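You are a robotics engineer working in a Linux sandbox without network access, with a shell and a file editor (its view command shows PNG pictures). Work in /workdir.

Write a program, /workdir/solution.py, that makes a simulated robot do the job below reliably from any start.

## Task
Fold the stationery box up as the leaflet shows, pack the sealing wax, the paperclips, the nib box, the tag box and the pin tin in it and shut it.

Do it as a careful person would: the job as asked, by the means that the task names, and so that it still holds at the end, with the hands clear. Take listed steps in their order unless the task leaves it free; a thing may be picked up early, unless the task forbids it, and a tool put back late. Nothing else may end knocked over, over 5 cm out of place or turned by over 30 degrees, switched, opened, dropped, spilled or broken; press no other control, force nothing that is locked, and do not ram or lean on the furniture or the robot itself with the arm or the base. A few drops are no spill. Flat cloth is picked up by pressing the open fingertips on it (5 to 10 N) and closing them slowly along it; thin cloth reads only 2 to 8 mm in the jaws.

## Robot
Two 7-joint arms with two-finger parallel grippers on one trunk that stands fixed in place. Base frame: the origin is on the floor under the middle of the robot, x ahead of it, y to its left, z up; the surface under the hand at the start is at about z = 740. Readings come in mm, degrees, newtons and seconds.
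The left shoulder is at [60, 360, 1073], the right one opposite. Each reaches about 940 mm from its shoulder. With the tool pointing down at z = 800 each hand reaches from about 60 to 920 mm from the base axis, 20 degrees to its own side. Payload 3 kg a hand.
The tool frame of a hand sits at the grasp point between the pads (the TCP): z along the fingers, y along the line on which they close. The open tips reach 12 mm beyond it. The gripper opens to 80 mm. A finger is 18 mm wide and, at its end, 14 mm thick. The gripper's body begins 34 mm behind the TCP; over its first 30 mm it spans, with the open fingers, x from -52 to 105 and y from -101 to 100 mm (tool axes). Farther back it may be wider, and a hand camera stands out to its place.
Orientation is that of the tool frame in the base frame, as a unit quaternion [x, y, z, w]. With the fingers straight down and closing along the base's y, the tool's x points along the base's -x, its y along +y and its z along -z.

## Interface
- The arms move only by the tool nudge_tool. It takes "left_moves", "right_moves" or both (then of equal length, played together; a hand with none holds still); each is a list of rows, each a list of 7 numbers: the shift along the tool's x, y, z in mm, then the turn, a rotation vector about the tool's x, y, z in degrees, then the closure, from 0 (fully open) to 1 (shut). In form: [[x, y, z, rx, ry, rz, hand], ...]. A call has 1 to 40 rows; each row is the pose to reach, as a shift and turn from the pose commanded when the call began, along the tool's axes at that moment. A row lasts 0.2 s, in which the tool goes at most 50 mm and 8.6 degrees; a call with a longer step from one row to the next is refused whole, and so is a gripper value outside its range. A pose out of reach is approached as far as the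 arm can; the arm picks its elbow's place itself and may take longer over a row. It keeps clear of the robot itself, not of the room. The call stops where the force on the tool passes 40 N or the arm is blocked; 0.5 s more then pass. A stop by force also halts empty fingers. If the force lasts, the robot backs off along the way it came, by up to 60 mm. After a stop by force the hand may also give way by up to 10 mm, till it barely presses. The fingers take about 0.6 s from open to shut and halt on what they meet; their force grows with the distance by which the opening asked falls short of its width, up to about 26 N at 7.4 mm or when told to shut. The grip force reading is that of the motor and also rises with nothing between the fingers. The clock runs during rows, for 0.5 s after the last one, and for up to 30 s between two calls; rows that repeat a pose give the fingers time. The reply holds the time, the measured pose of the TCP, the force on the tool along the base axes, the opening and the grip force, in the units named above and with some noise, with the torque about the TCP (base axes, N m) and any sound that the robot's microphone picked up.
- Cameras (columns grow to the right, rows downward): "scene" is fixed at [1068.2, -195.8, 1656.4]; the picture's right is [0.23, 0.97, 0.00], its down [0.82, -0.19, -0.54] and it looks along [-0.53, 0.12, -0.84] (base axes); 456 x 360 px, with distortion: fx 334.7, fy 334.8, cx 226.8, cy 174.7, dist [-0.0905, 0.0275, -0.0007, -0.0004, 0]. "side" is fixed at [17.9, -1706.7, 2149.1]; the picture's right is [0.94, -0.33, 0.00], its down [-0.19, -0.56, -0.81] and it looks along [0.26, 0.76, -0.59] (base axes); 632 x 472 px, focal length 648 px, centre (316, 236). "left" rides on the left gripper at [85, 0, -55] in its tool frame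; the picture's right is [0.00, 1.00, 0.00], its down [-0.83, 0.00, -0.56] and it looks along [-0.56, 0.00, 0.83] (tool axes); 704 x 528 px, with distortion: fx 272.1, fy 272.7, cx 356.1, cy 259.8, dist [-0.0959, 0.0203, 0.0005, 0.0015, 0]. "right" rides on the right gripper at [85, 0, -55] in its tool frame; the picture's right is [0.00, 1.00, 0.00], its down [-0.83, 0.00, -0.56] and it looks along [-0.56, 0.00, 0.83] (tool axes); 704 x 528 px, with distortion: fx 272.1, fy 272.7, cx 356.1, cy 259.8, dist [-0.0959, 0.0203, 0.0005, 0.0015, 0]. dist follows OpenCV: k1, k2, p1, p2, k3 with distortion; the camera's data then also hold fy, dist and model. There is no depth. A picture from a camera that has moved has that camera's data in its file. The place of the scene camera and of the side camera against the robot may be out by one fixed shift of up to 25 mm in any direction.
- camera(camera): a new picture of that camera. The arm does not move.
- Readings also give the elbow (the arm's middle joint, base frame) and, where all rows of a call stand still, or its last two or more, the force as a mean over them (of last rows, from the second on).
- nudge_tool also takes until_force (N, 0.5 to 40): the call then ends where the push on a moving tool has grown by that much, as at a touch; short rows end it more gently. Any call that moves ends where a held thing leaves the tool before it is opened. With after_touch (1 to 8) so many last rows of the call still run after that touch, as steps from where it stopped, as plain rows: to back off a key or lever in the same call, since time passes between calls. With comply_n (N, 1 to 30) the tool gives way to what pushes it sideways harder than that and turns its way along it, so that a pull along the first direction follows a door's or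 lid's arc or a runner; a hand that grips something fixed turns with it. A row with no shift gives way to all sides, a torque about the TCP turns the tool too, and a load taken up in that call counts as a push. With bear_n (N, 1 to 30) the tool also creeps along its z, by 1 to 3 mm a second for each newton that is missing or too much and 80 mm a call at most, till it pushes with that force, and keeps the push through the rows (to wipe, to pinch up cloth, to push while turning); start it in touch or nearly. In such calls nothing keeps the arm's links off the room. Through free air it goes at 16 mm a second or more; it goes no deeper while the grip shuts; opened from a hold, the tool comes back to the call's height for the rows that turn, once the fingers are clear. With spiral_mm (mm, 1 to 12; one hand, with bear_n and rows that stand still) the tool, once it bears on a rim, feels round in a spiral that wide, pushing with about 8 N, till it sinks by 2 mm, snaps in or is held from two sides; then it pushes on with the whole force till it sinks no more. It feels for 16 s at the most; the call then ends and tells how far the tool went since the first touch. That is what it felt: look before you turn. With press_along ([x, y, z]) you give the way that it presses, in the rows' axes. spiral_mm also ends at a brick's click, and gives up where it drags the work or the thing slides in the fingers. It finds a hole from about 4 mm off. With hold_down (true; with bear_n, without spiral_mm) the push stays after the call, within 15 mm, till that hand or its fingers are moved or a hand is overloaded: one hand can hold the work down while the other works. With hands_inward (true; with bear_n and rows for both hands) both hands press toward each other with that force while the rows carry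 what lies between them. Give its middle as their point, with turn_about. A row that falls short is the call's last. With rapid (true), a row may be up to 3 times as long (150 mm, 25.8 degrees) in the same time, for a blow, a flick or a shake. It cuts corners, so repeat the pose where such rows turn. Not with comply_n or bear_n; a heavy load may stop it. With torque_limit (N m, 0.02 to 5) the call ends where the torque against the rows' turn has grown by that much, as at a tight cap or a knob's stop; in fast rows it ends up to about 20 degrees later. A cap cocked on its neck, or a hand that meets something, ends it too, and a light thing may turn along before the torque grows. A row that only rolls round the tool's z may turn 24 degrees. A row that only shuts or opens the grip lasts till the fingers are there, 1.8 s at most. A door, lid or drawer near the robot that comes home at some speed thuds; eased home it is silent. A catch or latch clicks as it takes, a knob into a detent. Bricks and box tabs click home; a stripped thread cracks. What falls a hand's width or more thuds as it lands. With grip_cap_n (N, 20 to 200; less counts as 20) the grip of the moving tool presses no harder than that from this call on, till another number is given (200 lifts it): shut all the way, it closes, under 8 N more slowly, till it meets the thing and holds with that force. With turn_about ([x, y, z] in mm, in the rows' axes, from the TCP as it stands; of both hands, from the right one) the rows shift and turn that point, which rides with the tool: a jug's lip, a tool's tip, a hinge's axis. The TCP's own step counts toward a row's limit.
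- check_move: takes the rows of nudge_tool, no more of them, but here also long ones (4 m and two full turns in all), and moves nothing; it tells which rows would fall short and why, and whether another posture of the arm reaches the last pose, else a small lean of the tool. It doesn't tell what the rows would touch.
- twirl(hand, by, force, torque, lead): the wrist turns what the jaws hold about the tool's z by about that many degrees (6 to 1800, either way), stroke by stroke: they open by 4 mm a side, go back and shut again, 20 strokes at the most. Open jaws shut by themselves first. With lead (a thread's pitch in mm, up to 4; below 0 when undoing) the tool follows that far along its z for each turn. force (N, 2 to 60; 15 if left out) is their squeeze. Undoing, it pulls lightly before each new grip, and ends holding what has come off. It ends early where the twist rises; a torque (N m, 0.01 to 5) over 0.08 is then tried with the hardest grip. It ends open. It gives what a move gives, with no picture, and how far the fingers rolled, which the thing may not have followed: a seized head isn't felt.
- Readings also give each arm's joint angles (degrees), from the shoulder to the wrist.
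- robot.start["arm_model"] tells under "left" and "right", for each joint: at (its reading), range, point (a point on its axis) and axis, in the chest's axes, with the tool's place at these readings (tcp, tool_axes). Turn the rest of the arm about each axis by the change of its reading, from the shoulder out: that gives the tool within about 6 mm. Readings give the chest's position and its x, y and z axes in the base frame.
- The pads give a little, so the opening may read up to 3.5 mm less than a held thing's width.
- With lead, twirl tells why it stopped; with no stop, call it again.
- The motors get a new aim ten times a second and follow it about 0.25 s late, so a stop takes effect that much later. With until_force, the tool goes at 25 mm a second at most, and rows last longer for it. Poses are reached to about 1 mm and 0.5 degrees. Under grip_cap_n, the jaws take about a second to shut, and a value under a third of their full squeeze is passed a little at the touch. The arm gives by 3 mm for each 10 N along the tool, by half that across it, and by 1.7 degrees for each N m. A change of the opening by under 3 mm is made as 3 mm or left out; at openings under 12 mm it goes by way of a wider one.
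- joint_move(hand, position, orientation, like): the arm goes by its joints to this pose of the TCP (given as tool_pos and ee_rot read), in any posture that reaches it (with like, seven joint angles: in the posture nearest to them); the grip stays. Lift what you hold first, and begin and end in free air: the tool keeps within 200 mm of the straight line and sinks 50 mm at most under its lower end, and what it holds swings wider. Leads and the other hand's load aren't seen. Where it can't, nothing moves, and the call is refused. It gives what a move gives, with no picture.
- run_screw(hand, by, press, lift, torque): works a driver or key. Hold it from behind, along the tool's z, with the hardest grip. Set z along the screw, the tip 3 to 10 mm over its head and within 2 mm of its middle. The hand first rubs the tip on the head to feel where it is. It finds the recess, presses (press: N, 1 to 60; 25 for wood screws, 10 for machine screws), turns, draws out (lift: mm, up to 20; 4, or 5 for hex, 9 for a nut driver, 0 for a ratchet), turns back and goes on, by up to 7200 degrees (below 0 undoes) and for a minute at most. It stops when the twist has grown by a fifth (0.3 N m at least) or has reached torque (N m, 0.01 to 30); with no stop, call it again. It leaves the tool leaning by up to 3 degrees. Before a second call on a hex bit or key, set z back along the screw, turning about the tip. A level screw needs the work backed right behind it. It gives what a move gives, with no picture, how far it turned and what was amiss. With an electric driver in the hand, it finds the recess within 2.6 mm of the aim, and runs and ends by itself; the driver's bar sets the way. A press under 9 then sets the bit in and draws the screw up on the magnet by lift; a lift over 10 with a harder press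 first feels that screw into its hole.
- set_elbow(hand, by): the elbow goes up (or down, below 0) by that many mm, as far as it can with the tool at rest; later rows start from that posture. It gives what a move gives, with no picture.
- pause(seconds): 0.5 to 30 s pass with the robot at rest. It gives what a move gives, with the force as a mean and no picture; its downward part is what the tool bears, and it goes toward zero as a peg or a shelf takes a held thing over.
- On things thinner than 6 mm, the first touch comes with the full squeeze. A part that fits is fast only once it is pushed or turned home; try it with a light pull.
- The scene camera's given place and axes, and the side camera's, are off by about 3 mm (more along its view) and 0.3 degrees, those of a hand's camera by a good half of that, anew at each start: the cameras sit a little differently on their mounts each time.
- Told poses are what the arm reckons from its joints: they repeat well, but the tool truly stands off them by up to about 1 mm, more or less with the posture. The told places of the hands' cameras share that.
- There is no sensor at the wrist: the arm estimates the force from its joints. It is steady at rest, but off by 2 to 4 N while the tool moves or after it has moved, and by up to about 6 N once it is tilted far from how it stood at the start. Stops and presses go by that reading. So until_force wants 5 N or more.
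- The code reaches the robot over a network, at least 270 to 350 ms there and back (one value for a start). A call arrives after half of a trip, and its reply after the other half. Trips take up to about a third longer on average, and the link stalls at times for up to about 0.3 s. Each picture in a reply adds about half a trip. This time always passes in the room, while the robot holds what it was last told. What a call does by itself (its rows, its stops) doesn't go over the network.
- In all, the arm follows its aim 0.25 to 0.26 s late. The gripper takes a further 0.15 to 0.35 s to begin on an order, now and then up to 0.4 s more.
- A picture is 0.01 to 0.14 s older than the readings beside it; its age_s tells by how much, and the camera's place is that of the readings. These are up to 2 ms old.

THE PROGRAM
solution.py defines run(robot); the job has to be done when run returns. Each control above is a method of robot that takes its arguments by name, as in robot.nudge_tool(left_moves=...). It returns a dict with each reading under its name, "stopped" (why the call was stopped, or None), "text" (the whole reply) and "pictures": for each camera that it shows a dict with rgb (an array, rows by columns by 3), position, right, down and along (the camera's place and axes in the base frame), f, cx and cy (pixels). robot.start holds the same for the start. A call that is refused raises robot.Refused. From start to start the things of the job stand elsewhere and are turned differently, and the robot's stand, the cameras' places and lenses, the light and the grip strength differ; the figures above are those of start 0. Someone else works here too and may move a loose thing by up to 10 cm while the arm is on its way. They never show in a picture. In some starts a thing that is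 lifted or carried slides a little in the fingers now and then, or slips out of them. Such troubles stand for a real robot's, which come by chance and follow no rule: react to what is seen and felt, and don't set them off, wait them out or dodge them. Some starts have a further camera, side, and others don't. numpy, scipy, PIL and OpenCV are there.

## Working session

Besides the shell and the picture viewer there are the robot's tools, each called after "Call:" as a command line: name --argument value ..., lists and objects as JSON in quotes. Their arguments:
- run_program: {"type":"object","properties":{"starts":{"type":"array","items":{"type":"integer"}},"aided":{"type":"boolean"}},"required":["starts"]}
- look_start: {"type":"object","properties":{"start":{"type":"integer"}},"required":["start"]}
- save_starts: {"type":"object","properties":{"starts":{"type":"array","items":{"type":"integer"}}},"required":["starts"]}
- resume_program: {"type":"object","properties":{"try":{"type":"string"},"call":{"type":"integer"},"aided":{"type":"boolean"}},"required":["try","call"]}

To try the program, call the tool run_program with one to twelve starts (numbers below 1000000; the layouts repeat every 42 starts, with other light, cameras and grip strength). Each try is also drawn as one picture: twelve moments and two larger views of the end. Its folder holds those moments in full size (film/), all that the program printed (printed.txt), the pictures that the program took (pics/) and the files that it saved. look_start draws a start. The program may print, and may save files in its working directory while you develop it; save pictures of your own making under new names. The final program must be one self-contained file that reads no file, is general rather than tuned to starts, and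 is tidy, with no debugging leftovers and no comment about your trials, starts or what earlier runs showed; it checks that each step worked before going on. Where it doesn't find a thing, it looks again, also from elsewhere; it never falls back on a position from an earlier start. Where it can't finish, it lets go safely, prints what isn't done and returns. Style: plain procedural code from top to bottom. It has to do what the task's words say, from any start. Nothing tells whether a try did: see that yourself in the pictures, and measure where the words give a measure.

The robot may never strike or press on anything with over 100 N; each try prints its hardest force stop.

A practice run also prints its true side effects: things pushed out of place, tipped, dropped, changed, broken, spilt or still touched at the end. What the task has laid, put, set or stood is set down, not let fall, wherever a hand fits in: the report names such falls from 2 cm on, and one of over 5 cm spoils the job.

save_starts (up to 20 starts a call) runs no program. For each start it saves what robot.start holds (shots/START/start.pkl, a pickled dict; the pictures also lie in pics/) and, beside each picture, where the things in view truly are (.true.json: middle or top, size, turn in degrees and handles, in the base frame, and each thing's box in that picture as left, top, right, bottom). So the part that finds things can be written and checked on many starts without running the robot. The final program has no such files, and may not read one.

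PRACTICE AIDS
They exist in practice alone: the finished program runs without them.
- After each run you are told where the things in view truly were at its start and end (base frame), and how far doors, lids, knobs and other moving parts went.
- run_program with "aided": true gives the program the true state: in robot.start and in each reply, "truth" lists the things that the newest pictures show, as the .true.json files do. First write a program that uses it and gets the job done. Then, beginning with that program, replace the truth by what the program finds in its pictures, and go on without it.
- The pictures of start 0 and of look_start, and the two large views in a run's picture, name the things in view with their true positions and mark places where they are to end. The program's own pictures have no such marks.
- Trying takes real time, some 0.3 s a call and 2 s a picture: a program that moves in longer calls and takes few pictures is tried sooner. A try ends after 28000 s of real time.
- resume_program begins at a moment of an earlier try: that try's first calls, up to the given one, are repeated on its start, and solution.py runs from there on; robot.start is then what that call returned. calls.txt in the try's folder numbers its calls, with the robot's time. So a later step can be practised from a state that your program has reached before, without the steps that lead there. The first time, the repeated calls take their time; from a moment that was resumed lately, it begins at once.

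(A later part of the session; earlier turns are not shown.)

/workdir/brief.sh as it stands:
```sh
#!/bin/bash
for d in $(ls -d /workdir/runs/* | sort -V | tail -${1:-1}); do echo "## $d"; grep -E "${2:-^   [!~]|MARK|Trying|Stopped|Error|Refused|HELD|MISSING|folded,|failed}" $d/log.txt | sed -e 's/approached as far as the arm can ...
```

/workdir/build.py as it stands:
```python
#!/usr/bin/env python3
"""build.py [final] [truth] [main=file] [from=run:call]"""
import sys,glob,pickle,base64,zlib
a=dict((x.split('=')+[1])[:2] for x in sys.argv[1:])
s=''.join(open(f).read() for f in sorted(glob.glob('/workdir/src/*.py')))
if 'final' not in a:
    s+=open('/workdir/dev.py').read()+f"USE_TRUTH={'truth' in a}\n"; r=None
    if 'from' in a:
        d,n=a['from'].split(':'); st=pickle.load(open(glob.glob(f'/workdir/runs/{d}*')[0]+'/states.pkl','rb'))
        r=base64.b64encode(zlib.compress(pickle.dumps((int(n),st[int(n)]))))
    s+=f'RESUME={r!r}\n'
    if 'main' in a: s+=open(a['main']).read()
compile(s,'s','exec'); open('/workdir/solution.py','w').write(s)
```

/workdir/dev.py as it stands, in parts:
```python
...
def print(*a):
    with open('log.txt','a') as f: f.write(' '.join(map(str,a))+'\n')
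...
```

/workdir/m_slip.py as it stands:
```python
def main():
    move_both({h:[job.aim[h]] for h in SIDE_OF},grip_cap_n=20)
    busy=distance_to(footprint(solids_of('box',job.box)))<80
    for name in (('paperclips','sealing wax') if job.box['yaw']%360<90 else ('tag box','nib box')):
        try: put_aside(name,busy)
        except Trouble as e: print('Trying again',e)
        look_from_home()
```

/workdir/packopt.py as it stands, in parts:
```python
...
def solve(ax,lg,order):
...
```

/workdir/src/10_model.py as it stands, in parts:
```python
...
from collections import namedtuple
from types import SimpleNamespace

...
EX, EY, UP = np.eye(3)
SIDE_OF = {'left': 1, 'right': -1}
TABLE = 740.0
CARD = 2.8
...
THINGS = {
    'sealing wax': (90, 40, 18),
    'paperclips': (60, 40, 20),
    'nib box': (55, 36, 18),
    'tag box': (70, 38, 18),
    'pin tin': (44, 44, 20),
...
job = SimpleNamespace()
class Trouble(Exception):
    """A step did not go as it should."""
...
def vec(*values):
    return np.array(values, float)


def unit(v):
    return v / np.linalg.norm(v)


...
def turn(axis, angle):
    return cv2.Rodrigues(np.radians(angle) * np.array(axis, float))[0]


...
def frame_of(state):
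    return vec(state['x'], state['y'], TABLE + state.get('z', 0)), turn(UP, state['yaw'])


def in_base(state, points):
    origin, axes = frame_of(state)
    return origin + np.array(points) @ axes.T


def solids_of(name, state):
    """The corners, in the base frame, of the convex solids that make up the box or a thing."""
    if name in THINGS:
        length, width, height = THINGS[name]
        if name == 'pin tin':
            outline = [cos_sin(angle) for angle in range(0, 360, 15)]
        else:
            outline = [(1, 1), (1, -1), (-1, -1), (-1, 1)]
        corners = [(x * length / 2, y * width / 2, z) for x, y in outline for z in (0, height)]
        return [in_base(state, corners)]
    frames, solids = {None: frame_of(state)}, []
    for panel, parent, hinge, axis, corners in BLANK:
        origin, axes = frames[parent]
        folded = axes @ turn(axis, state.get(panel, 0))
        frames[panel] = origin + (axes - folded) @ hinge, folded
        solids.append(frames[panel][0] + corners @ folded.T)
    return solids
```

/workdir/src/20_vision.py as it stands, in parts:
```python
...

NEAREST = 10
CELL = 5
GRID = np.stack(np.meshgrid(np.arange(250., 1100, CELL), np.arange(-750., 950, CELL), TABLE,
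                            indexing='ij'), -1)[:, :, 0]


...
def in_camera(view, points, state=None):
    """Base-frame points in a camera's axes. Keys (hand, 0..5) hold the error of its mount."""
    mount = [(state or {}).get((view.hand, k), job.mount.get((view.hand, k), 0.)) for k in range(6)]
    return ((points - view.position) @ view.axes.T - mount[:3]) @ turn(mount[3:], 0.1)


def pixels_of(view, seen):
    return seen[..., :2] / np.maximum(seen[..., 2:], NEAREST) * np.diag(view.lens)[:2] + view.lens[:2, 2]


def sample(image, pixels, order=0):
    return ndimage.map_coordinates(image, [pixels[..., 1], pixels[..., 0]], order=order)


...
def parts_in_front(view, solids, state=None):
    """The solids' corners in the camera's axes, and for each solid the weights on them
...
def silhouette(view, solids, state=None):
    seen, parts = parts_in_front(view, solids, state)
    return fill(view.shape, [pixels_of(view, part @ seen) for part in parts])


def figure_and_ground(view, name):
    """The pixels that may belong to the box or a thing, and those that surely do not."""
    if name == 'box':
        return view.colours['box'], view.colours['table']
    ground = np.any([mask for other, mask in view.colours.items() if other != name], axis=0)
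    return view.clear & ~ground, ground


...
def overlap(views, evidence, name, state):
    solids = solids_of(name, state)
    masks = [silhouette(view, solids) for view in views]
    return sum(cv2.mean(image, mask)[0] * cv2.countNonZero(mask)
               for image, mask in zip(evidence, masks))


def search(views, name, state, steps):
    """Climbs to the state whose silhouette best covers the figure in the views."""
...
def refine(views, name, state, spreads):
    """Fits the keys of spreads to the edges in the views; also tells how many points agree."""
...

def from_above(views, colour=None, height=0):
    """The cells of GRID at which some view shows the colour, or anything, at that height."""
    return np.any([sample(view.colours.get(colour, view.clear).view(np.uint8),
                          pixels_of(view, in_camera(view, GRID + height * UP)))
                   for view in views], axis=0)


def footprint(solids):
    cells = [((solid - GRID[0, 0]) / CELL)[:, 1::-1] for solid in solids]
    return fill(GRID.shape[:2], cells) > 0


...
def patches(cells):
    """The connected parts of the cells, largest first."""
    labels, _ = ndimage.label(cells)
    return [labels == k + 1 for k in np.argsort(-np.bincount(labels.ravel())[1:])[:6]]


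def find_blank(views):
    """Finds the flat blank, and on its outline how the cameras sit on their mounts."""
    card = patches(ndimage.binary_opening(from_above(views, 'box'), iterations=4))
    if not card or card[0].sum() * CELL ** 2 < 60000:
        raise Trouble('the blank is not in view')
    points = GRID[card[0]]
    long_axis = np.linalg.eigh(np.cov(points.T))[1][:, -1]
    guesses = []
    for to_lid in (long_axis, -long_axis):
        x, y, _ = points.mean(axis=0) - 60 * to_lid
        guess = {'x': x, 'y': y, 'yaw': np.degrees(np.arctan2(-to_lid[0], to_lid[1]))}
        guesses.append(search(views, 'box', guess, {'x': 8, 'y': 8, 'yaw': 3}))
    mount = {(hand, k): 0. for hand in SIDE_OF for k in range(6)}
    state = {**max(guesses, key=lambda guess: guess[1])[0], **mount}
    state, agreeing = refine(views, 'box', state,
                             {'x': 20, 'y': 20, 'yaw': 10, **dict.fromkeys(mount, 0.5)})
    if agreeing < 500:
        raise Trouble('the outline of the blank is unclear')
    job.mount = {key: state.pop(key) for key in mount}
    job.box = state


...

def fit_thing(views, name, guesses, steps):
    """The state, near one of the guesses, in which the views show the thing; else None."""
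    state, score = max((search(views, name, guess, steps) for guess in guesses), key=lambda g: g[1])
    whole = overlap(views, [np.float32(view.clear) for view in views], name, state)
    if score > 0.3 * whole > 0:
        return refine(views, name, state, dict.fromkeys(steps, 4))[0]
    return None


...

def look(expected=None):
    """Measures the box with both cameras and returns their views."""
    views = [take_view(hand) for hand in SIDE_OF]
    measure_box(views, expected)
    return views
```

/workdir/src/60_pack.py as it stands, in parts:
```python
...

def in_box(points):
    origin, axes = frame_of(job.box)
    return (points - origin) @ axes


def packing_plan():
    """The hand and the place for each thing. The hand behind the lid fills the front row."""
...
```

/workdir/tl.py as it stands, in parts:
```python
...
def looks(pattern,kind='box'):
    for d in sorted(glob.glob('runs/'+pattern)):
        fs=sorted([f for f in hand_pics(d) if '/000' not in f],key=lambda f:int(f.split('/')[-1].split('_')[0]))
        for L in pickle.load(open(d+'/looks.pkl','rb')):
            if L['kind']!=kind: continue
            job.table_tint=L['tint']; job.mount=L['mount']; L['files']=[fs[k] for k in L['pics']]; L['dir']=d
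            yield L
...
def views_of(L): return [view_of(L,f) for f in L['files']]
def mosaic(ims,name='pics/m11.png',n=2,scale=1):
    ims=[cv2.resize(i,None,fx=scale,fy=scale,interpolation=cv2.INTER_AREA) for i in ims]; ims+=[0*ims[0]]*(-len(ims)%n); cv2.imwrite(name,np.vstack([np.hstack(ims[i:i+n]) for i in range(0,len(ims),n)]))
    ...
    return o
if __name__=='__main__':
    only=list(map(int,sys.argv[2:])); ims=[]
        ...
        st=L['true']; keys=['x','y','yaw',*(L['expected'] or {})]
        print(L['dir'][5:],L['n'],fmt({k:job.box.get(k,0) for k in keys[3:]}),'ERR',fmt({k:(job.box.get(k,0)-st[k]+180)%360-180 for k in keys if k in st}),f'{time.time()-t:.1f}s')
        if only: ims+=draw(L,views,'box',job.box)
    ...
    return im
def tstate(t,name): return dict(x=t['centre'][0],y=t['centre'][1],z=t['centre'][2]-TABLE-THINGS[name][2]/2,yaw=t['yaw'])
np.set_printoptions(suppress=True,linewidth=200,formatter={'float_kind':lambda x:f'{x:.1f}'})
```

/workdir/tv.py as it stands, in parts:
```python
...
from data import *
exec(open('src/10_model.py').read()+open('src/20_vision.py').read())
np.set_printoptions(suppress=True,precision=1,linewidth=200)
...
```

Call:
resume_program --try "078_start8" --call 66 --aided true

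```text
start 8: the program ran to its end; ended at 188 s after 33 calls; force stops 0; side effects: none; picture: runs/079_start8/film.png
truly, at the start (base frame, mm): stationery box middle [644.0, 79.0, 741.0], turned 4.0 degrees; sealing wax middle [705.0, -262.0, 749.0], turned -74.0 degrees; stationery box inside top [644.0, 81.0, 743.0], turned 4.0 degrees; paperclips middle [606.0, -188.0, 750.0], turned -55.0 degrees; nib box middle [560.0, 553.0, 749.0], turned -146.0 degrees; tag box middle [607.0, 480.0, 749.0], turned 13.0 degrees; pin tin middle [484.0, -167.0, 750.0], turned 159.0 degrees; stationery box left lid wing middle [520.0, 281.0, 741.0], turned to 0.0 degrees (shut 90.0, open 0.0); stationery box inner wall middle [655.0, -80.0, 741.0], turned to 0.0 degrees (shut 90.0, open 0.0); stationery box wall top middle [653.0, -54.0, 741.0], turned to -0.0 degrees (shut 90.0, open 0.0); stationery box left back ear middle [517.0, 176.0, 741.0], turned to 0.0 degrees (shut 90.0, open 0.0); stationery box front wall middle [651.0, -26.0, 741.0], turned to -0.0 degrees (shut 90.0, open 0.0); stationery box lid middle [630.0, 285.0, 741.0], turned to 0.0 degrees (shut 90.0, open 0.0); stationery box lid flap middle [624.0, 381.0, 741.0], turned to 0.0 degrees (shut 90.0, open 0.0); stationery box right front ear middle [772.0, -20.0, 741.0], turned to -0.0 degrees (shut 90.0, open 0.0); stationery box left front ear middle [531.0, -36.0, 741.0], turned to -0.0 degrees (shut 90.0, open 0.0)
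truly, at the end (base frame, mm): stationery box middle [644.0, 80.0, 742.0], turned 4.0 degrees; sealing wax middle [690.0, -246.0, 749.0], turned -70.0 degrees; stationery box inside top [644.0, 81.0, 743.0], turned 4.0 degrees; paperclips middle [580.0, -236.0, 750.0], turned -55.0 degrees; nib box middle [560.0, 553.0, 749.0], turned -146.0 degrees; tag box middle [607.0, 479.0, 749.0], turned 13.0 degrees; pin tin middle [484.0, -166.0, 750.0], turned 159.0 degrees; stationery box left lid wing middle [520.0, 281.0, 741.0], turned to 0.0 degrees (shut 90.0, open 0.0); stationery box left back ear middle [517.0, 176.0, 742.0], turned to 0.0 degrees (shut 90.0, open 0.0); stationery box lid middle [630.0, 285.0, 741.0], turned to 0.0 degrees (shut 90.0, open 0.0); stationery box back wall middle [637.0, 185.0, 742.0], turned to -0.0 degrees (shut 90.0, open 0.0); stationery box left side middle [524.0, 71.0, 742.0], turned to -0.0 degrees (shut 90.0, open 0.0); stationery box lid flap middle [624.0, 381.0, 741.0], turned to -0.0 degrees (shut 90.0, open 0.0); stationery box inner wall middle [655.0, -80.0, 741.0], turned to 0.0 degrees (shut 90.0, open 0.0); stationery box left front ear middle [531.0, -36.0, 742.0], turned to 0.0 degrees (shut 90.0, open 0.0); stationery box wall top middle [653.0, -53.0, 741.0], turned to -0.0 degrees (shut 90.0, open 0.0)
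truly, parts that move: stationery box left lid wing turns from 90 (shut) to 0 (open) degrees: 0 at the start, 0 to 0 on the way, 0 at the end; stationery box inner wall turns from 90 (shut) to 0 (open) degrees: 0 at the start, 0 to 0 on the way, 0 at the end; stationery box wall top turns from 90 (shut) to 0 (open) degrees: -0 at the start, -0 to -0 on the way, -0 at the end; stationery box left back ear turns from 90 (shut) to 0 (open) degrees: 0 at the start, 0 to 0 on the way, 0 at the end; stationery box front wall turns from 90 (shut) to 0 (open) degrees: -0 at the start, -0 to -0 on the way, -0 at the end; stationery box lid turns from 90 (shut) to 0 (open) degrees: 0 at the start, 0 to 0 on the way, 0 at the end; stationery box lid flap turns from 90 (shut) to 0 (open) degrees: 0 at the start, 0 to 0 on the way, -0 at the end; stationery box right front ear turns from 90 (shut) to 0 (open) degrees: -0 at the start, -0 to -0 on the way, 0 at the end
```

```bash
cd /workdir && ./brief.sh 1 '^   [!~=]|Trying|pick>set_w|Error'; ./build.py main=m_slip.py from=078_start2:12
```

```text
## /workdir/runs/079_start8
  75 140s pick>set_width |r [-56.8 -262.5 4.5] F[-2  0  0] w59 g18 | 
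   = 75 paperclips held [0.4 -0.4 6.5 0.0]
   = 79 paperclips free [580.0 -236.0 10.0 0.0]
  91 171s pick>set_width |r [-21.0 -222.1 4.5] F[-1  0  2] w39 g19 | 
   = 91 sealing wax held [0.6 -0.6 5.5 2.0]
   = 95 sealing wax free [690.0 -246.0 9.0 0.0]
```

Call:
resume_program --try "078_start2" --call 12 --aided true

```text
start 2: the program ran to its end; ended at 80 s after 33 calls; force stops 0; side effects: none; picture: runs/080_start2/film.png
truly, at the start (base frame, mm): stationery box middle [592.0, 225.0, 741.0], turned 150.0 degrees; sealing wax middle [477.0, -208.0, 749.0], turned -53.0 degrees; stationery box inside top [592.0, 223.0, 743.0], turned 150.0 degrees; paperclips middle [641.0, -162.0, 750.0], turned 13.0 degrees; nib box middle [470.0, 564.0, 749.0], turned 7.0 degrees; tag box middle [613.0, 489.0, 749.0], turned -143.0 degrees; pin tin middle [534.0, -334.0, 750.0], turned -13.0 degrees; stationery box right front ear middle [542.0, 378.0, 741.0], turned to -0.0 degrees (shut 90.0, open 0.0); stationery box inner wall middle [672.0, 363.0, 741.0], turned to 0.0 degrees (shut 90.0, open 0.0); stationery box right side middle [488.0, 285.0, 741.0], turned to 0.0 degrees (shut 90.0, open 0.0); stationery box wall top middle [659.0, 340.0, 741.0], turned to -0.0 degrees (shut 90.0, open 0.0); stationery box front wall middle [645.0, 317.0, 741.0], turned to -0.0 degrees (shut 90.0, open 0.0); stationery box lid flap middle [441.0, -37.0, 741.0], turned to 0.0 degrees (shut 90.0, open 0.0); stationery box lid middle [489.0, 46.0, 741.0], turned to 0.0 degrees (shut 90.0, open 0.0); stationery box right lid wing middle [392.0, 99.0, 741.0], turned to 0.0 degrees (shut 90.0, open 0.0); stationery box right back ear middle [435.0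, 194.0, 741.0], turned to 0.0 degrees (shut 90.0, open 0.0)
truly, at the end (base frame, mm): stationery box middle [592.0, 225.0, 741.0], turned 150.0 degrees; sealing wax middle [477.0, -208.0, 749.0], turned -53.0 degrees; stationery box inside top [592.0, 223.0, 743.0], turned 150.0 degrees; paperclips middle [641.0, -162.0, 750.0], turned 13.0 degrees; nib box middle [469.0, 564.0, 749.0], turned 7.0 degrees; tag box middle [614.0, 559.0, 749.0], turned -143.0 degrees; pin tin middle [534.0, -334.0, 750.0], turned -13.0 degrees; stationery box right side middle [488.0, 285.0, 741.0], turned to 0.0 degrees (shut 90.0, open 0.0); stationery box back wall middle [539.0, 133.0, 741.0], turned to -0.0 degrees (shut 90.0, open 0.0); stationery box right back ear middle [435.0, 194.0, 741.0], turned to 0.0 degrees (shut 90.0, open 0.0); stationery box front wall middle [645.0, 317.0, 741.0], turned to -0.0 degrees (shut 90.0, open 0.0); stationery box right front ear middle [542.0, 378.0, 741.0], turned to -0.0 degrees (shut 90.0, open 0.0); stationery box wall top middle [659.0, 340.0, 741.0], turned to -0.0 degrees (shut 90.0, open 0.0); stationery box left side middle [697.0, 165.0, 741.0], turned to 0.0 degrees (shut 90.0, open 0.0); stationery box left back ear middle [644.0, 74.0, 741.0], turned to 0.0 degrees (shut 90.0, open 0.0); stationery box inner wall middle [672.0, 363.0, 741.0], turned to 0.0 degrees (shut 90.0, open 0.0)
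truly, parts that move: stationery box right front ear turns from 90 (shut) to 0 (open) degrees: -0 at the start, -0 to -0 on the way, -0 at the end; stationery box inner wall turns from 90 (shut) to 0 (open) degrees: 0 at the start, 0 to 0 on the way, 0 at the end; stationery box right side turns from 90 (shut) to 0 (open) degrees: 0 at the start, 0 to 0 on the way, 0 at the end; stationery box wall top turns from 90 (shut) to 0 (open) degrees: -0 at the start, -0 to -0 on the way, -0 at the end; stationery box front wall turns from 90 (shut) to 0 (open) degrees: -0 at the start, -0 to -0 on the way, -0 at the end; stationery box lid flap turns from 90 (shut) to 0 (open) degrees: 0 at the start, 0 to 0 on the way, 0 at the end; stationery box lid turns from 90 (shut) to 0 (open) degrees: 0 at the start, 0 to 0 on the way, 0 at the end; stationery box right lid wing turns from 90 (shut) to 0 (open) degrees: 0 at the start, 0 to 0 on the way, 0 at the end
```

```bash
cd /workdir && ./brief.sh 1 '^   [!~=]|Trying|pick>set_w|Error'
```

```text
## /workdir/runs/080_start2
  21 34s pick>set_width |l [114.3 -240.0 4.8] F[-2  1 -2] w37 g18 | 
   = 21 tag box held [2.3 -0.5 7.8 0.0]
   = 25 tag box free [614.0 559.0 9.0 0.0]
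  37 65s pick>set_width |l [275.4 -232.4 4.6] F[-2  1 -2] w35 g19 | 
   = 37 nib box held [1.5 -0.5 7.6 0.0]
   = 41 nib box free [469.0 564.0 9.0 0.0]
```

```bash
cd /workdir && cp -r src src_077
python3 - <<'E'
p='src/10_model.py'; s=open(p).read()
s=s.replace("""    return vec(state['x'], state['y'], TABLE + state.get('z', 0)), turn(UP, state['yaw'])
""","""    \"\"\"The origin and axes of the box, or the middle and axes of a thing.\"\"\"
    axes = turn(UP, state['yaw']) @ turn(EY, state.get('pitch', 0)) @ turn(EX, state.get('bank', 0))
    return vec(state['x'], state['y'], TABLE + state.get('z', 0)), axes
""")
s=s.replace("""        length, width, height = THINGS[name]
        if name == 'pin tin':""","""        if name == 'pin tin':""")
s=s.replace("""        corners = [(x * length / 2, y * width / 2, z) for x, y in outline for z in (0, height)]
        return [in_base(state, corners)]""","""        return [in_base(state, [vec(x, y, z) * THINGS[name] / 2 for x, y in outline for z in (-1, 1)])]""")
s=s.replace("""def solids_of(name, state):""","""def in_box(points):
    origin, axes = frame_of(job.box)
    return (points - origin) @ axes


def solids_of(name, state):""")
open(p,'w').write(s)
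p='tl.py'; s=open(p).read()
s=s.replace("z=t['centre'][2]-TABLE-THINGS[name][2]/2,yaw=t['yaw'])","z=t['centre'][2]-TABLE,yaw=t['yaw'],pitch=0,bank=0)")
open(p,'w').write(s)
E
cat > th.py <<'E'
from tl import *
import tl,collections
W=[1,1]
def hidden(view,point):
    return silhouette(view,[s for s in solids_of('box',job.box) if ((view.position-s[0])@(s[1]-s[0]))*((point-s[0])@(s[1]-s[0]))<0] or [np.array([view.position])])>0
def ev(views,name):
    o=[]
    for v in views:
        g=v.colours['table']|v.colours['box']; oth=np.any([v.colours[n] for n in THINGS if n!=name],0); own=v.colours[name]
        e=np.select([own,g,oth],[1,-W[1],0],W[0])*(v.clear&~hidden(v,P)); o.append(np.float32(e))
    return o
def search2(views, evidence,name, state, steps):
    best = overlap(views, evidence, name, state)
    for scale in (1, 0.5, 0.25,.1):
        for _ in range(25):
            before = best
            for key, step in steps.items():
                for change in (scale * step, -scale * step):
                    trial = {**state, key: state[key] + change}
                    score = overlap(views, evidence, name, trial)
                    if score > best + 2:
                        best, state = score, trial
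            if best == before:
                break
    return state, best
R=collections.defaultdict(list)
Ls=[L for L in looks('07[78]*','things') if len(L['names'])==1 and L['n']<370]+[L for L in looks('077*','held') if L['n']<380]
for L in Ls:
    job.table_tint=L['tint']; job.mount=L['mount']; job.box=L['box']; vs=views_of(L)
    if L['kind']=='held': vs=[min(vs,key=lambda v:np.linalg.norm(v.position-L['pose'][0]))]
    for name in L.get('names') or [n for n in THINGS if n!=L['name'] and n in L['truth'] and abs(in_box(np.array(L['truth'][n]['centre']))).max()<80]:
        if name not in L['truth'] or L['truth'][name]['tilt']>2: continue
        T=tstate(L['truth'][name],name); P=frame_of(T)[0]; d=unit((P-vs[0].position)*[1,1,0]); kind='box' if abs(in_box(P)).max()<80 else 'high' if vs[0].position[2]>TABLE+160 else 'low'
        g={**T,'x':T['x']+2.3,'y':T['y']-1.7,'yaw':T['yaw']+5}
        for W[:] in ((1,1),(.5,1),(.2,1),(.5,.5)):
            e=ev(vs,name); s,sc=search2(vs,e,name,g,dict(x=6,y=6,yaw=12)); E=frame_of(s)[0]-P
            whole=overlap(vs,[np.float32(x!=0) for x in e],name,s)
            R[(kind,name=='pin tin',tuple(W))].append((E@d,E@np.cross(UP,d),(s['yaw']-T['yaw'])*(name!='pin tin'),10*sc/max(whole,1)))
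for k in sorted(R): a=np.array(R[k]); print(k,len(a),'mean',a.mean(0),'sd',a.std(0),'max',abs(a[:,:3]).max(0),'minq',f'{a[:,3].min():.1f}')
E
time python3 th.py
```

```text
('box', False, (0.2, 1)) 15 mean [-4.4 2.6 0.2 5.7] sd [12.1 7.1 5.5 1.5] max [37.9 28.0 17.0] minq 2.0
('box', False, (0.5, 0.5)) 15 mean [-4.8 2.5 0.1 7.2] sd [12.5 7.1 5.0 1.0] max [39.4 27.8 14.0] minq 4.9
('box', False, (0.5, 1)) 15 mean [-4.7 2.6 0.1 7.2] sd [12.6 7.1 5.0 1.0] max [39.4 27.8 14.0] minq 4.9
('box', False, (1, 1)) 15 mean [-1.9 2.5 0.4 9.7] sd [8.5 7.3 5.6 0.4] max [33.6 28.7 17.0] minq 8.4
('box', True, (0.2, 1)) 5 mean [-0.6 -6.7 0.0 3.6] sd [3.9 8.5 0.0 1.5] max [7.5 18.6 0.0] minq 2.0
('box', True, (0.5, 0.5)) 5 mean [-2.1 -6.6 0.0 5.8] sd [13.2 8.4 0.0 0.9] max [25.1 18.5 0.0] minq 5.0
('box', True, (0.5, 1)) 5 mean [-1.7 -6.6 0.0 5.4] sd [13.2 8.4 0.0 0.8] max [25.1 18.5 0.0] minq 4.8
('box', True, (1, 1)) 5 mean [4.9 -9.2 0.0 8.5] sd [6.8 12.0 0.0 1.4] max [16.0 28.1 0.0] minq 6.9
('high', False, (0.2, 1)) 58 mean [0.0 0.0 -0.3 6.0] sd [0.8 0.8 0.8 1.1] max [2.5 2.1 2.0] minq 3.2
('high', False, (0.5, 0.5)) 58 mean [-0.5 0.0 -0.2 7.4] sd [0.9 0.8 1.1 0.9] max [2.9 2.2 5.0] minq 5.1
('high', False, (0.5, 1)) 58 mean [-0.3 0.1 -0.2 7.2] sd [0.8 0.8 0.8 1.2] max [2.1 2.1 2.0] minq 4.2
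('high', False, (1, 1)) 58 mean [-0.5 0.1 -0.3 9.2] sd [0.9 0.9 1.1 1.4] max [2.9 2.2 5.0] minq 5.4
('high', True, (0.2, 1)) 17 mean [-0.3 0.1 0.0 5.4] sd [0.7 0.8 0.0 0.4] max [1.7 2.2 0.0] minq 4.8
('high', True, (0.5, 0.5)) 17 mean [-0.3 0.1 0.0 6.9] sd [0.8 0.9 0.0 0.3] max [1.9 2.2 0.0] minq 6.5
('high', True, (0.5, 1)) 17 mean [-0.3 0.1 0.0 6.6] sd [0.7 0.9 0.0 0.5] max [1.7 2.2 0.0] minq 6.1
('high', True, (1, 1)) 17 mean [-0.3 0.0 0.0 8.7] sd [0.8 0.8 0.0 0.6] max [1.9 2.2 0.0] minq 7.7
('low', False, (0.2, 1)) 58 mean [-0.1 0.2 -0.2 6.0] sd [0.8 0.7 0.7 1.0] max [2.1 1.5 2.6] minq 3.6
('low', False, (0.5, 0.5)) 58 mean [-0.3 0.2 -0.0 7.4] sd [0.8 0.7 0.9 0.8] max [2.1 1.8 5.0] minq 5.4
('low', False, (0.5, 1)) 58 mean [-0.3 0.2 0.1 7.2] sd [0.8 0.7 1.3 1.1] max [1.6 2.0 6.2] minq 4.4
('low', False, (1, 1)) 58 mean [-0.4 0.3 0.2 9.2] sd [0.8 0.8 1.4 1.3] max [2.1 1.8 6.8] minq 5.7
('low', True, (0.2, 1)) 17 mean [0.6 0.1 0.0 3.8] sd [0.6 0.9 0.0 0.7] max [1.5 2.2 0.0] minq 1.5
('low', True, (0.5, 0.5)) 17 mean [0.4 0.2 0.0 5.7] sd [0.7 0.9 0.0 0.5] max [1.5 2.2 0.0] minq 4.0
('low', True, (0.5, 1)) 17 mean [0.5 0.2 0.0 4.9] sd [0.7 0.9 0.0 0.7] max [1.5 2.2 0.0] minq 2.6
('low', True, (1, 1)) 17 mean [0.4 0.1 0.0 6.8] sd [0.7 0.8 0.0 0.8] max [1.5 2.2 0.0] minq 4.4
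real	0m17.461s
user	0m17.145s
sys	0m0.644s
```

```bash
cd /workdir && python3 - <<'E'
s=open('th.py').read()
s=s.replace("Ls=[L for L in looks('07[78]*','things') if len(L['names'])==1 and L['n']<370]+[","ims=[];Ls=[").replace("((1,1),(.5,1),(.2,1),(.5,.5))","((.3,1),)")
s=s.replace("for k in sorted(R)","""            print(L['dir'][-2:],L['n'],name,E,{k:round(v) for k,v in job.box.items()} if abs(E).max()>15 else '')
            if abs(E).max()>4: im=cv2.cvtColor(np.uint8(127+127*e[0]),8); cv2.polylines(im,[cv2.convexHull(np.int32(pixels_of(vs[0],in_camera(vs[0],solids_of(name,T)[0]))))],1,(0,0,255)); ims.append(im)
mosaic(ims[:6],n=3,scale=.5)
for k in []""")
exec(s)
E
```

```text
t0 307 tag box [-0.1 0.4 0.0] 
t0 326 tag box [-29.2 32.2 0.0] {'x': 551, 'y': -67, 'yaw': 2, 'side+': 89, 'front ear+': 90, 'back ear+': 87, 'side-': 90, 'front ear-': 90, 'back ear-': 87, 'roll': 80, 'front': 90, 'inner': 99, 'wing+': 94, 'wing-': 90, 'flap': 79, 'back': 39, 'lid': 6}
t0 326 pin tin [20.3 -13.7 0.0] {'x': 551, 'y': -67, 'yaw': 2, 'side+': 89, 'front ear+': 90, 'back ear+': 87, 'side-': 90, 'front ear-': 90, 'back ear-': 87, 'roll': 80, 'front': 90, 'inner': 99, 'wing+': 94, 'wing-': 90, 'flap': 79, 'back': 39, 'lid': 6}
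t0 345 sealing wax [-0.1 0.4 0.0] 
t0 345 tag box [-0.1 1.3 0.0] 
t0 345 pin tin [-0.1 -1.1 0.0] 
t0 365 sealing wax [-0.7 0.4 0.0] 
t0 365 nib box [-0.7 0.7 0.0] 
t0 365 tag box [-0.1 0.4 0.0] 
t0 365 pin tin [0.8 0.7 0.0] 
t1 362 tag box [0.8 0.7 0.0] 
22 352 tag box [-0.7 -0.2 0.0] 
22 371 pin tin [1.7 0.1 0.0] 
38 336 tag box [0.8 -0.2 0.0] 
38 355 tag box [-32.2 13.3 0.0] {'x': 546, 'y': 70, 'yaw': 177, 'side-': 89, 'front ear-': 90, 'back ear-': 85, 'side+': 90, 'front ear+': 90, 'back ear+': 86, 'roll': 79, 'front': 90, 'inner': 100, 'wing-': 93, 'wing+': 89, 'flap': 79, 'back': 38, 'lid': 6}
38 355 pin tin [-20.2 -19.7 0.0] {'x': 546, 'y': 70, 'yaw': 177, 'side-': 89, 'front ear-': 90, 'back ear-': 85, 'side+': 90, 'front ear+': 90, 'back ear+': 86, 'roll': 79, 'front': 90, 'inner': 100, 'wing-': 93, 'wing+': 89, 'flap': 79, 'back': 38, 'lid': 6}
```

```bash
cd /workdir && python3 - <<'E'
p='src/20_vision.py'; s=open(p).read()
old=s[s.index('def figure_and_ground'):s.index('def from_above')]
new='''def box_evidence(view):
    """1 where the picture surely shows card, -1 where it surely shows the table."""
    card, table = (cv2.erode(np.float32(view.colours[name]), None) for name in ('box', 'table'))
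    return card - table


def thing_evidence(view, name, point):
    """How much each pixel speaks for a thing near the point; nothing where the box hides it."""
    screens = [solid for solid in solids_of('box', job.box)
               if np.prod((np.array([view.position, point]) - solid[0]) @ (solid[1] - solid[0])) < 0]
    hidden = ~view.clear | (silhouette(view, screens) > 0 if screens else False)
    ground = view.colours['box'] | view.colours['table']
    coloured = np.any(list(view.colours.values()), axis=0)
    return np.float32(np.select([hidden, view.colours[name], ground, coloured], [0, 1, -1, 0], 0.3))


def overlap(views, evidence, name, state):
    solids = solids_of(name, state)
    masks = [silhouette(view, solids) for view in views]
    return sum(cv2.mean(image, mask)[0] * cv2.countNonZero(mask)
               for image, mask in zip(evidence, masks))


def climb(score, guesses, steps, scales=(1, 0.5, 0.25)):
    """The state with the highest score that steps from any of the guesses lead to."""
    summits = []
    for state in guesses:
        best = score(state)
        for scale in scales:
            for _ in range(25):
                before = best
                for key, step in steps.items():
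                    for change in (scale * step, -scale * step):
                        trial = {**state, key: state[key] + change}
                        value = score(trial)
                        if value > best + 2:
                            best, state = value, trial
                if best == before:
                    break
        summits.append(state)
    return max(summits, key=score)


def edge_matches(view, state, reach):
    """Points of the box's silhouette, each with the way to the nearest edge in the picture.

    Returns their weights on the panels' corners, their normals and the ways in pixels.
    """
    solids = solids_of('box', state)
    seen, parts = parts_in_front(view, solids, state)
    weights, normals = [np.zeros((0, len(seen)))], [np.zeros((0, 2))]
    for part in parts:
        outline, depths = pixels_of(view, part @ seen), part @ seen[:, 2]
        hull = cv2.convexHull(np.float32(outline), returnPoints=False).ravel()
        for a, b in zip(hull, np.roll(hull, -1)):
            along = outline[b] - outline[a]
            shares = np.linspace(0, 1, int(np.linalg.norm(along) / 3) + 2)[1:-1, None]
            shares = shares[sample(view.clear.view(np.uint8), outline[a] + shares * along) > 0]
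            rows = (1 - shares) / depths[a] * part[a] + shares / depths[b] * part[b]
            weights.append(rows / rows.sum(axis=1, keepdims=True))
            normals.append(np.tile(unit(vec(along[1], -along[0]) + 1e-9), (len(rows), 1)))
    weights, normals = np.vstack(weights), np.vstack(normals)
    points = pixels_of(view, weights @ seen)
    offsets = np.arange(-reach - 4, reach + 4.1, 0.5)
    lines = points[:, None] + offsets[:, None] * normals[:, None]
    card, table = (sample(view.colours[name].view(np.uint8), lines) for name in ('box', 'table'))
    fall = np.maximum(-np.gradient(sample(view.contrast, lines, 1), axis=1), 0)
    strength = fall * np.roll(card, 5, 1) * np.roll(table, -7, 1) * (abs(offsets) <= reach)
    peak = offsets[np.argmax(strength / (reach + abs(offsets)), axis=1)]
    window = fall ** 2 * (abs(offsets - peak[:, None]) <= 1.5) + 1e-9
    ways = window @ offsets / window.sum(axis=1)
    covered = sample(silhouette(view, solids, state), points + 3 * normals)
    keep = (strength.max(axis=1) > 0.2) & (covered == 0)
    return weights[keep], normals[keep], ways[keep]


def along_normals(views, matches, state):
    corners = np.vstack(solids_of('box', state))
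    return np.concatenate([
        (pixels_of(view, weights @ in_camera(view, corners, state)) * normals).sum(axis=1)
        for view, (weights, normals, _) in zip(views, matches)])


def fit_edges(views, state, spreads):
    """Fits the keys of spreads to the box's edges in the views; also tells how many points agree."""
    start, stiffness = state, 1 / np.array(list(spreads.values()), float) ** 2
    for reach in (8, 5, 3, 3):
        matches = [edge_matches(view, state, reach) for view in views]
        ways = np.concatenate([match[2] for match in matches])
        here = along_normals(views, matches, state)
        slopes = np.column_stack([
            10 * (along_normals(views, matches, {**state, key: state[key] + 0.1}) - here)
            for key in spreads])
        gone = np.array([state[key] - start[key] for key in spreads])
        change = np.zeros(len(spreads))
        for _ in range(5):
            trusted = slopes.T / (1 + ((ways - slopes @ change) * 4 / reach) ** 2)
            change = np.linalg.solve(trusted @ slopes + np.diag(stiffness),
                                     trusted @ ways - stiffness * gone)
        state = {**state, **{key: state[key] + step for key, step in zip(spreads, change)}}
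    return state, int((abs(ways - slopes @ change) < 1.5).sum())


'''
s=s.replace(old,new)
s=s.replace("""        guess = {'x': x, 'y': y, 'yaw': np.degrees(np.arctan2(-to_lid[0], to_lid[1]))}
        guesses.append(search(views, 'box', guess, {'x': 8, 'y': 8, 'yaw': 3}))
    mount = {(hand, k): 0. for hand in SIDE_OF for k in range(6)}
    state = {**max(guesses, key=lambda guess: guess[1])[0], **mount}
    state, agreeing = refine(views, 'box', state,
                             {'x': 20, 'y': 20, 'yaw': 10, **dict.fromkeys(mount, 0.5)})
""","""        guesses.append({'x': x, 'y': y, 'yaw': np.degrees(np.arctan2(-to_lid[0], to_lid[1]))})
    covering = partial(overlap, views, [box_evidence(view) for view in views], 'box')
    mount = {(hand, k): 0. for hand in SIDE_OF for k in range(6)}
    state, agreeing = fit_edges(views, {**climb(covering, guesses, BOX_STEPS), **mount},
                                {**dict.fromkeys(BOX_STEPS, 20), **dict.fromkeys(mount, 0.5)})
""")
s=s.replace("""NEAREST = 10
""","""NEAREST = 10
BOX_STEPS = {'x': 8, 'y': 8, 'yaw': 3}
FLAT_STEPS = {'x': 6, 'y': 6, 'yaw': 14}
TUMBLED_STEPS = {**FLAT_STEPS, 'z': 6, 'pitch': 14, 'bank': 14}
""")
old=s[s.index('def fit_thing'):s.index('def look(')]
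new='''def fit_thing(views, name, guesses, tumbled=False):
    """The state, near one of the guesses, in which the views show the thing; else None.

    If it may have tumbled, a tilted state is taken where that explains the views clearly better.
    """
    evidence = [thing_evidence(view, name, frame_of(guesses[0])[0]) for view in views]
    covering, scales = partial(overlap, views, evidence, name), (1, 0.5, 0.25, 0.1)
    state = climb(covering, guesses, FLAT_STEPS, scales)
    if tumbled:
        tilted = climb(covering, [{**state, 'z': state['z'] + 15, 'pitch': pitch, 'bank': bank}
                                  for pitch in (-40, 0, 40) for bank in (-60, 0, 60)],
                       TUMBLED_STEPS, scales)
        state = tilted if covering(tilted) > 1.08 * covering(state) else state
    coloured = overlap(views, [np.float32(image == 1) for image in evidence], name, state)
    visible = overlap(views, [np.float32(image != 0) for image in evidence], name, state)
    return state if coloured > 0.15 * visible + 10 else None


def find_thing(views, name, tumbled):
    """Where the thing lies on the table or on the card, or None."""
    length, width, tall = THINGS[name]
    coloured = from_above(views, name, tall) & (job.to_edge > 0) & (job.to_obstacle > 0)
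    for patch in patches(ndimage.binary_closing(coloured, iterations=2))[:3]:
        if patch.sum() * CELL ** 2 < 0.12 * length * width:
            break
        x, y, _ = GRID[patch].mean(axis=0)
        z = tall / 2 + CARD * (footprint(solids_of('box', job.box))[patch].mean() > 0.5)
        state = fit_thing(views, name, [{'x': x, 'y': y, 'z': z, 'yaw': yaw} for yaw in (0, 60, 120)],
                          tumbled)
        if state:
            return state
    return None


def find_things(views, names, tumbled=False):
    """Notes where those of the things lie that the views show; returns the others."""
    found = {name: find_thing(views, name, tumbled) for name in names}
    job.things.update({name: state for name, state in found.items() if state})
    return [name for name in names if not found[name]]


def measure_box(views, expected=None):
    """Fits the box's place, and the angles of the panels that are expected to have moved.

    A panel keeps its expected angle unless the silhouette speaks against that.
    """
    expected, evidence = expected or {}, [box_evidence(view) for view in views]

    def score(state):
        surprise = sum(abs(state[panel] - angle) for panel, angle in expected.items())
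        return overlap(views, evidence, 'box', state) - 3 * surprise

    steps = {**BOX_STEPS, **dict.fromkeys(expected, 12)}
    state = climb(score, [{**job.box, **{panel: part * angle for panel, angle in expected.items()}}
                          for part in ((1, 0.6, 0.1) if expected else (1,))], steps)
    state, agreeing = fit_edges(views, state, {**dict.fromkeys(state, 1), **dict.fromkeys(BOX_STEPS, 5)})
    if agreeing < 60:
        raise Trouble('the outline of the box is unclear')
    job.box = {**job.box, **{key: state[key] for key in steps}}


'''
s=s.replace(old,new)
open(p,'w').write(s)
p='src/10_model.py'; s=open(p).read()
s=s.replace("from types import","from functools import partial\nfrom types import")
open(p,'w').write(s)
p='tl.py'; s=open(p).read()
s=s.replace("""        print(L['dir'][5:],L['n'],""","""        ev=[abs((job.box.get(k,0)-st[k]+180)%360-180)/{'x':1.5,'y':1.5,'yaw':.8}.get(k,6) for k in keys if k in st]
        if only or max(ev+[0])>1: print(L['dir'][5:],L['n'],len(views),""")
s=s.replace("PAINT=","\nPAINT=")
i=s.index("if __name__=="); j=s.index("\nPAINT=")
s=s[:i]+s[j:]+s[i:j]
open(p,'w').write(s)
E
python3 tl.py '077*'
```

```text
077_start0 110 1 side-=4 ERR 3.4 -0.1 0.4 side-=-2 0.2s
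077_start0 246 1 flap=13 ERR 2.5 -0.3 0.5 flap=-1 0.1s
077_start0 413 2  ERR 0.3 1.5 0.3 0.1s
077_start1 145 1 side+=7 ERR 2.6 -0.7 -0.4 side+=-2 0.2s
077_start1 211 2 front=50 roll=54 inner=17 ERR -0.6 -1.5 -0.1 front=-1 roll=-1 inner=1 0.5s
077_start1 214 2  ERR 1.6 1.0 -0.2 0.1s
077_start1 301 1 flap=12 ERR 2.4 0.2 -0.1 flap=0 0.1s
077_start1 343 2  ERR -0.6 -14.3 -0.6 0.2s
077_start1 400 2  ERR -0.4 -1.7 -0.1 0.1s
077_start22 211 1 roll=18 ERR -0.5 1.7 -0.0 roll=1 0.2s
077_start22 271 1 wing-=9 ERR -1.9 -0.2 -0.1 wing-=2 0.1s
077_start22 282 2  ERR -1.6 -0.3 -0.4 0.1s
077_start22 352 2  ERR -1.2 1.8 0.2 0.1s
077_start38 114 1 side-=13 ERR -1.5 0.5 0.1 side-=1 0.2s
077_start38 134 1 side+=9 ERR 2.3 0.9 -0.2 side+=-1 0.2s
077_start38 161 2  ERR -0.3 -1.7 0.1 0.1s
077_start38 193 1 roll=17 ERR -0.0 -1.9 0.5 roll=-0 0.2s
077_start38 221 2 front=92 ERR -1.9 0.0 0.2 front=2 0.4s
077_start38 241 2 wing-=93 ERR -1.9 -0.7 -0.1 wing-=1 0.3s
077_start38 274 1 flap=10 ERR 1.8 0.1 -0.1 flap=-1 0.1s
077_start38 282 2 flap=77 ERR -2.0 -0.3 -0.2 flap=-2 0.3s
077_start38 306 2 back=39 lid=5 ERR -2.1 -0.1 -0.2 lid=-1 0.3s
077_start38 317 2  ERR 0.0 -20.5 -0.5 0.2s
077_start38 325 2  ERR -2.2 -0.1 -0.2 0.1s
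077_start38 344 2  ERR -1.9 -0.1 -0.2 0.1s
077_start38 355 2  ERR -0.4 2.5 0.2 0.2s
077_start38 363 2  ERR -1.9 -0.0 -0.2 0.1s
077_start38 384 2  ERR -1.7 -0.9 0.5 0.1s
077_start38 403 2  ERR -0.5 -1.6 0.3 0.2s
```

```bash
cd /workdir && python3 tl.py '077_start38' 306 317 134 274
```

```text
077_start38 134 1 side+=9 ERR 2.3 0.9 -0.2 side+=-1 0.2s
077_start38 274 1 flap=10 ERR 1.8 0.1 -0.1 flap=-1 0.2s
077_start38 306 2 back=39 lid=5 ERR -2.1 -0.1 -0.2 lid=-1 0.4s
077_start38 317 2  ERR 0.0 -20.5 -0.5 0.2s
```

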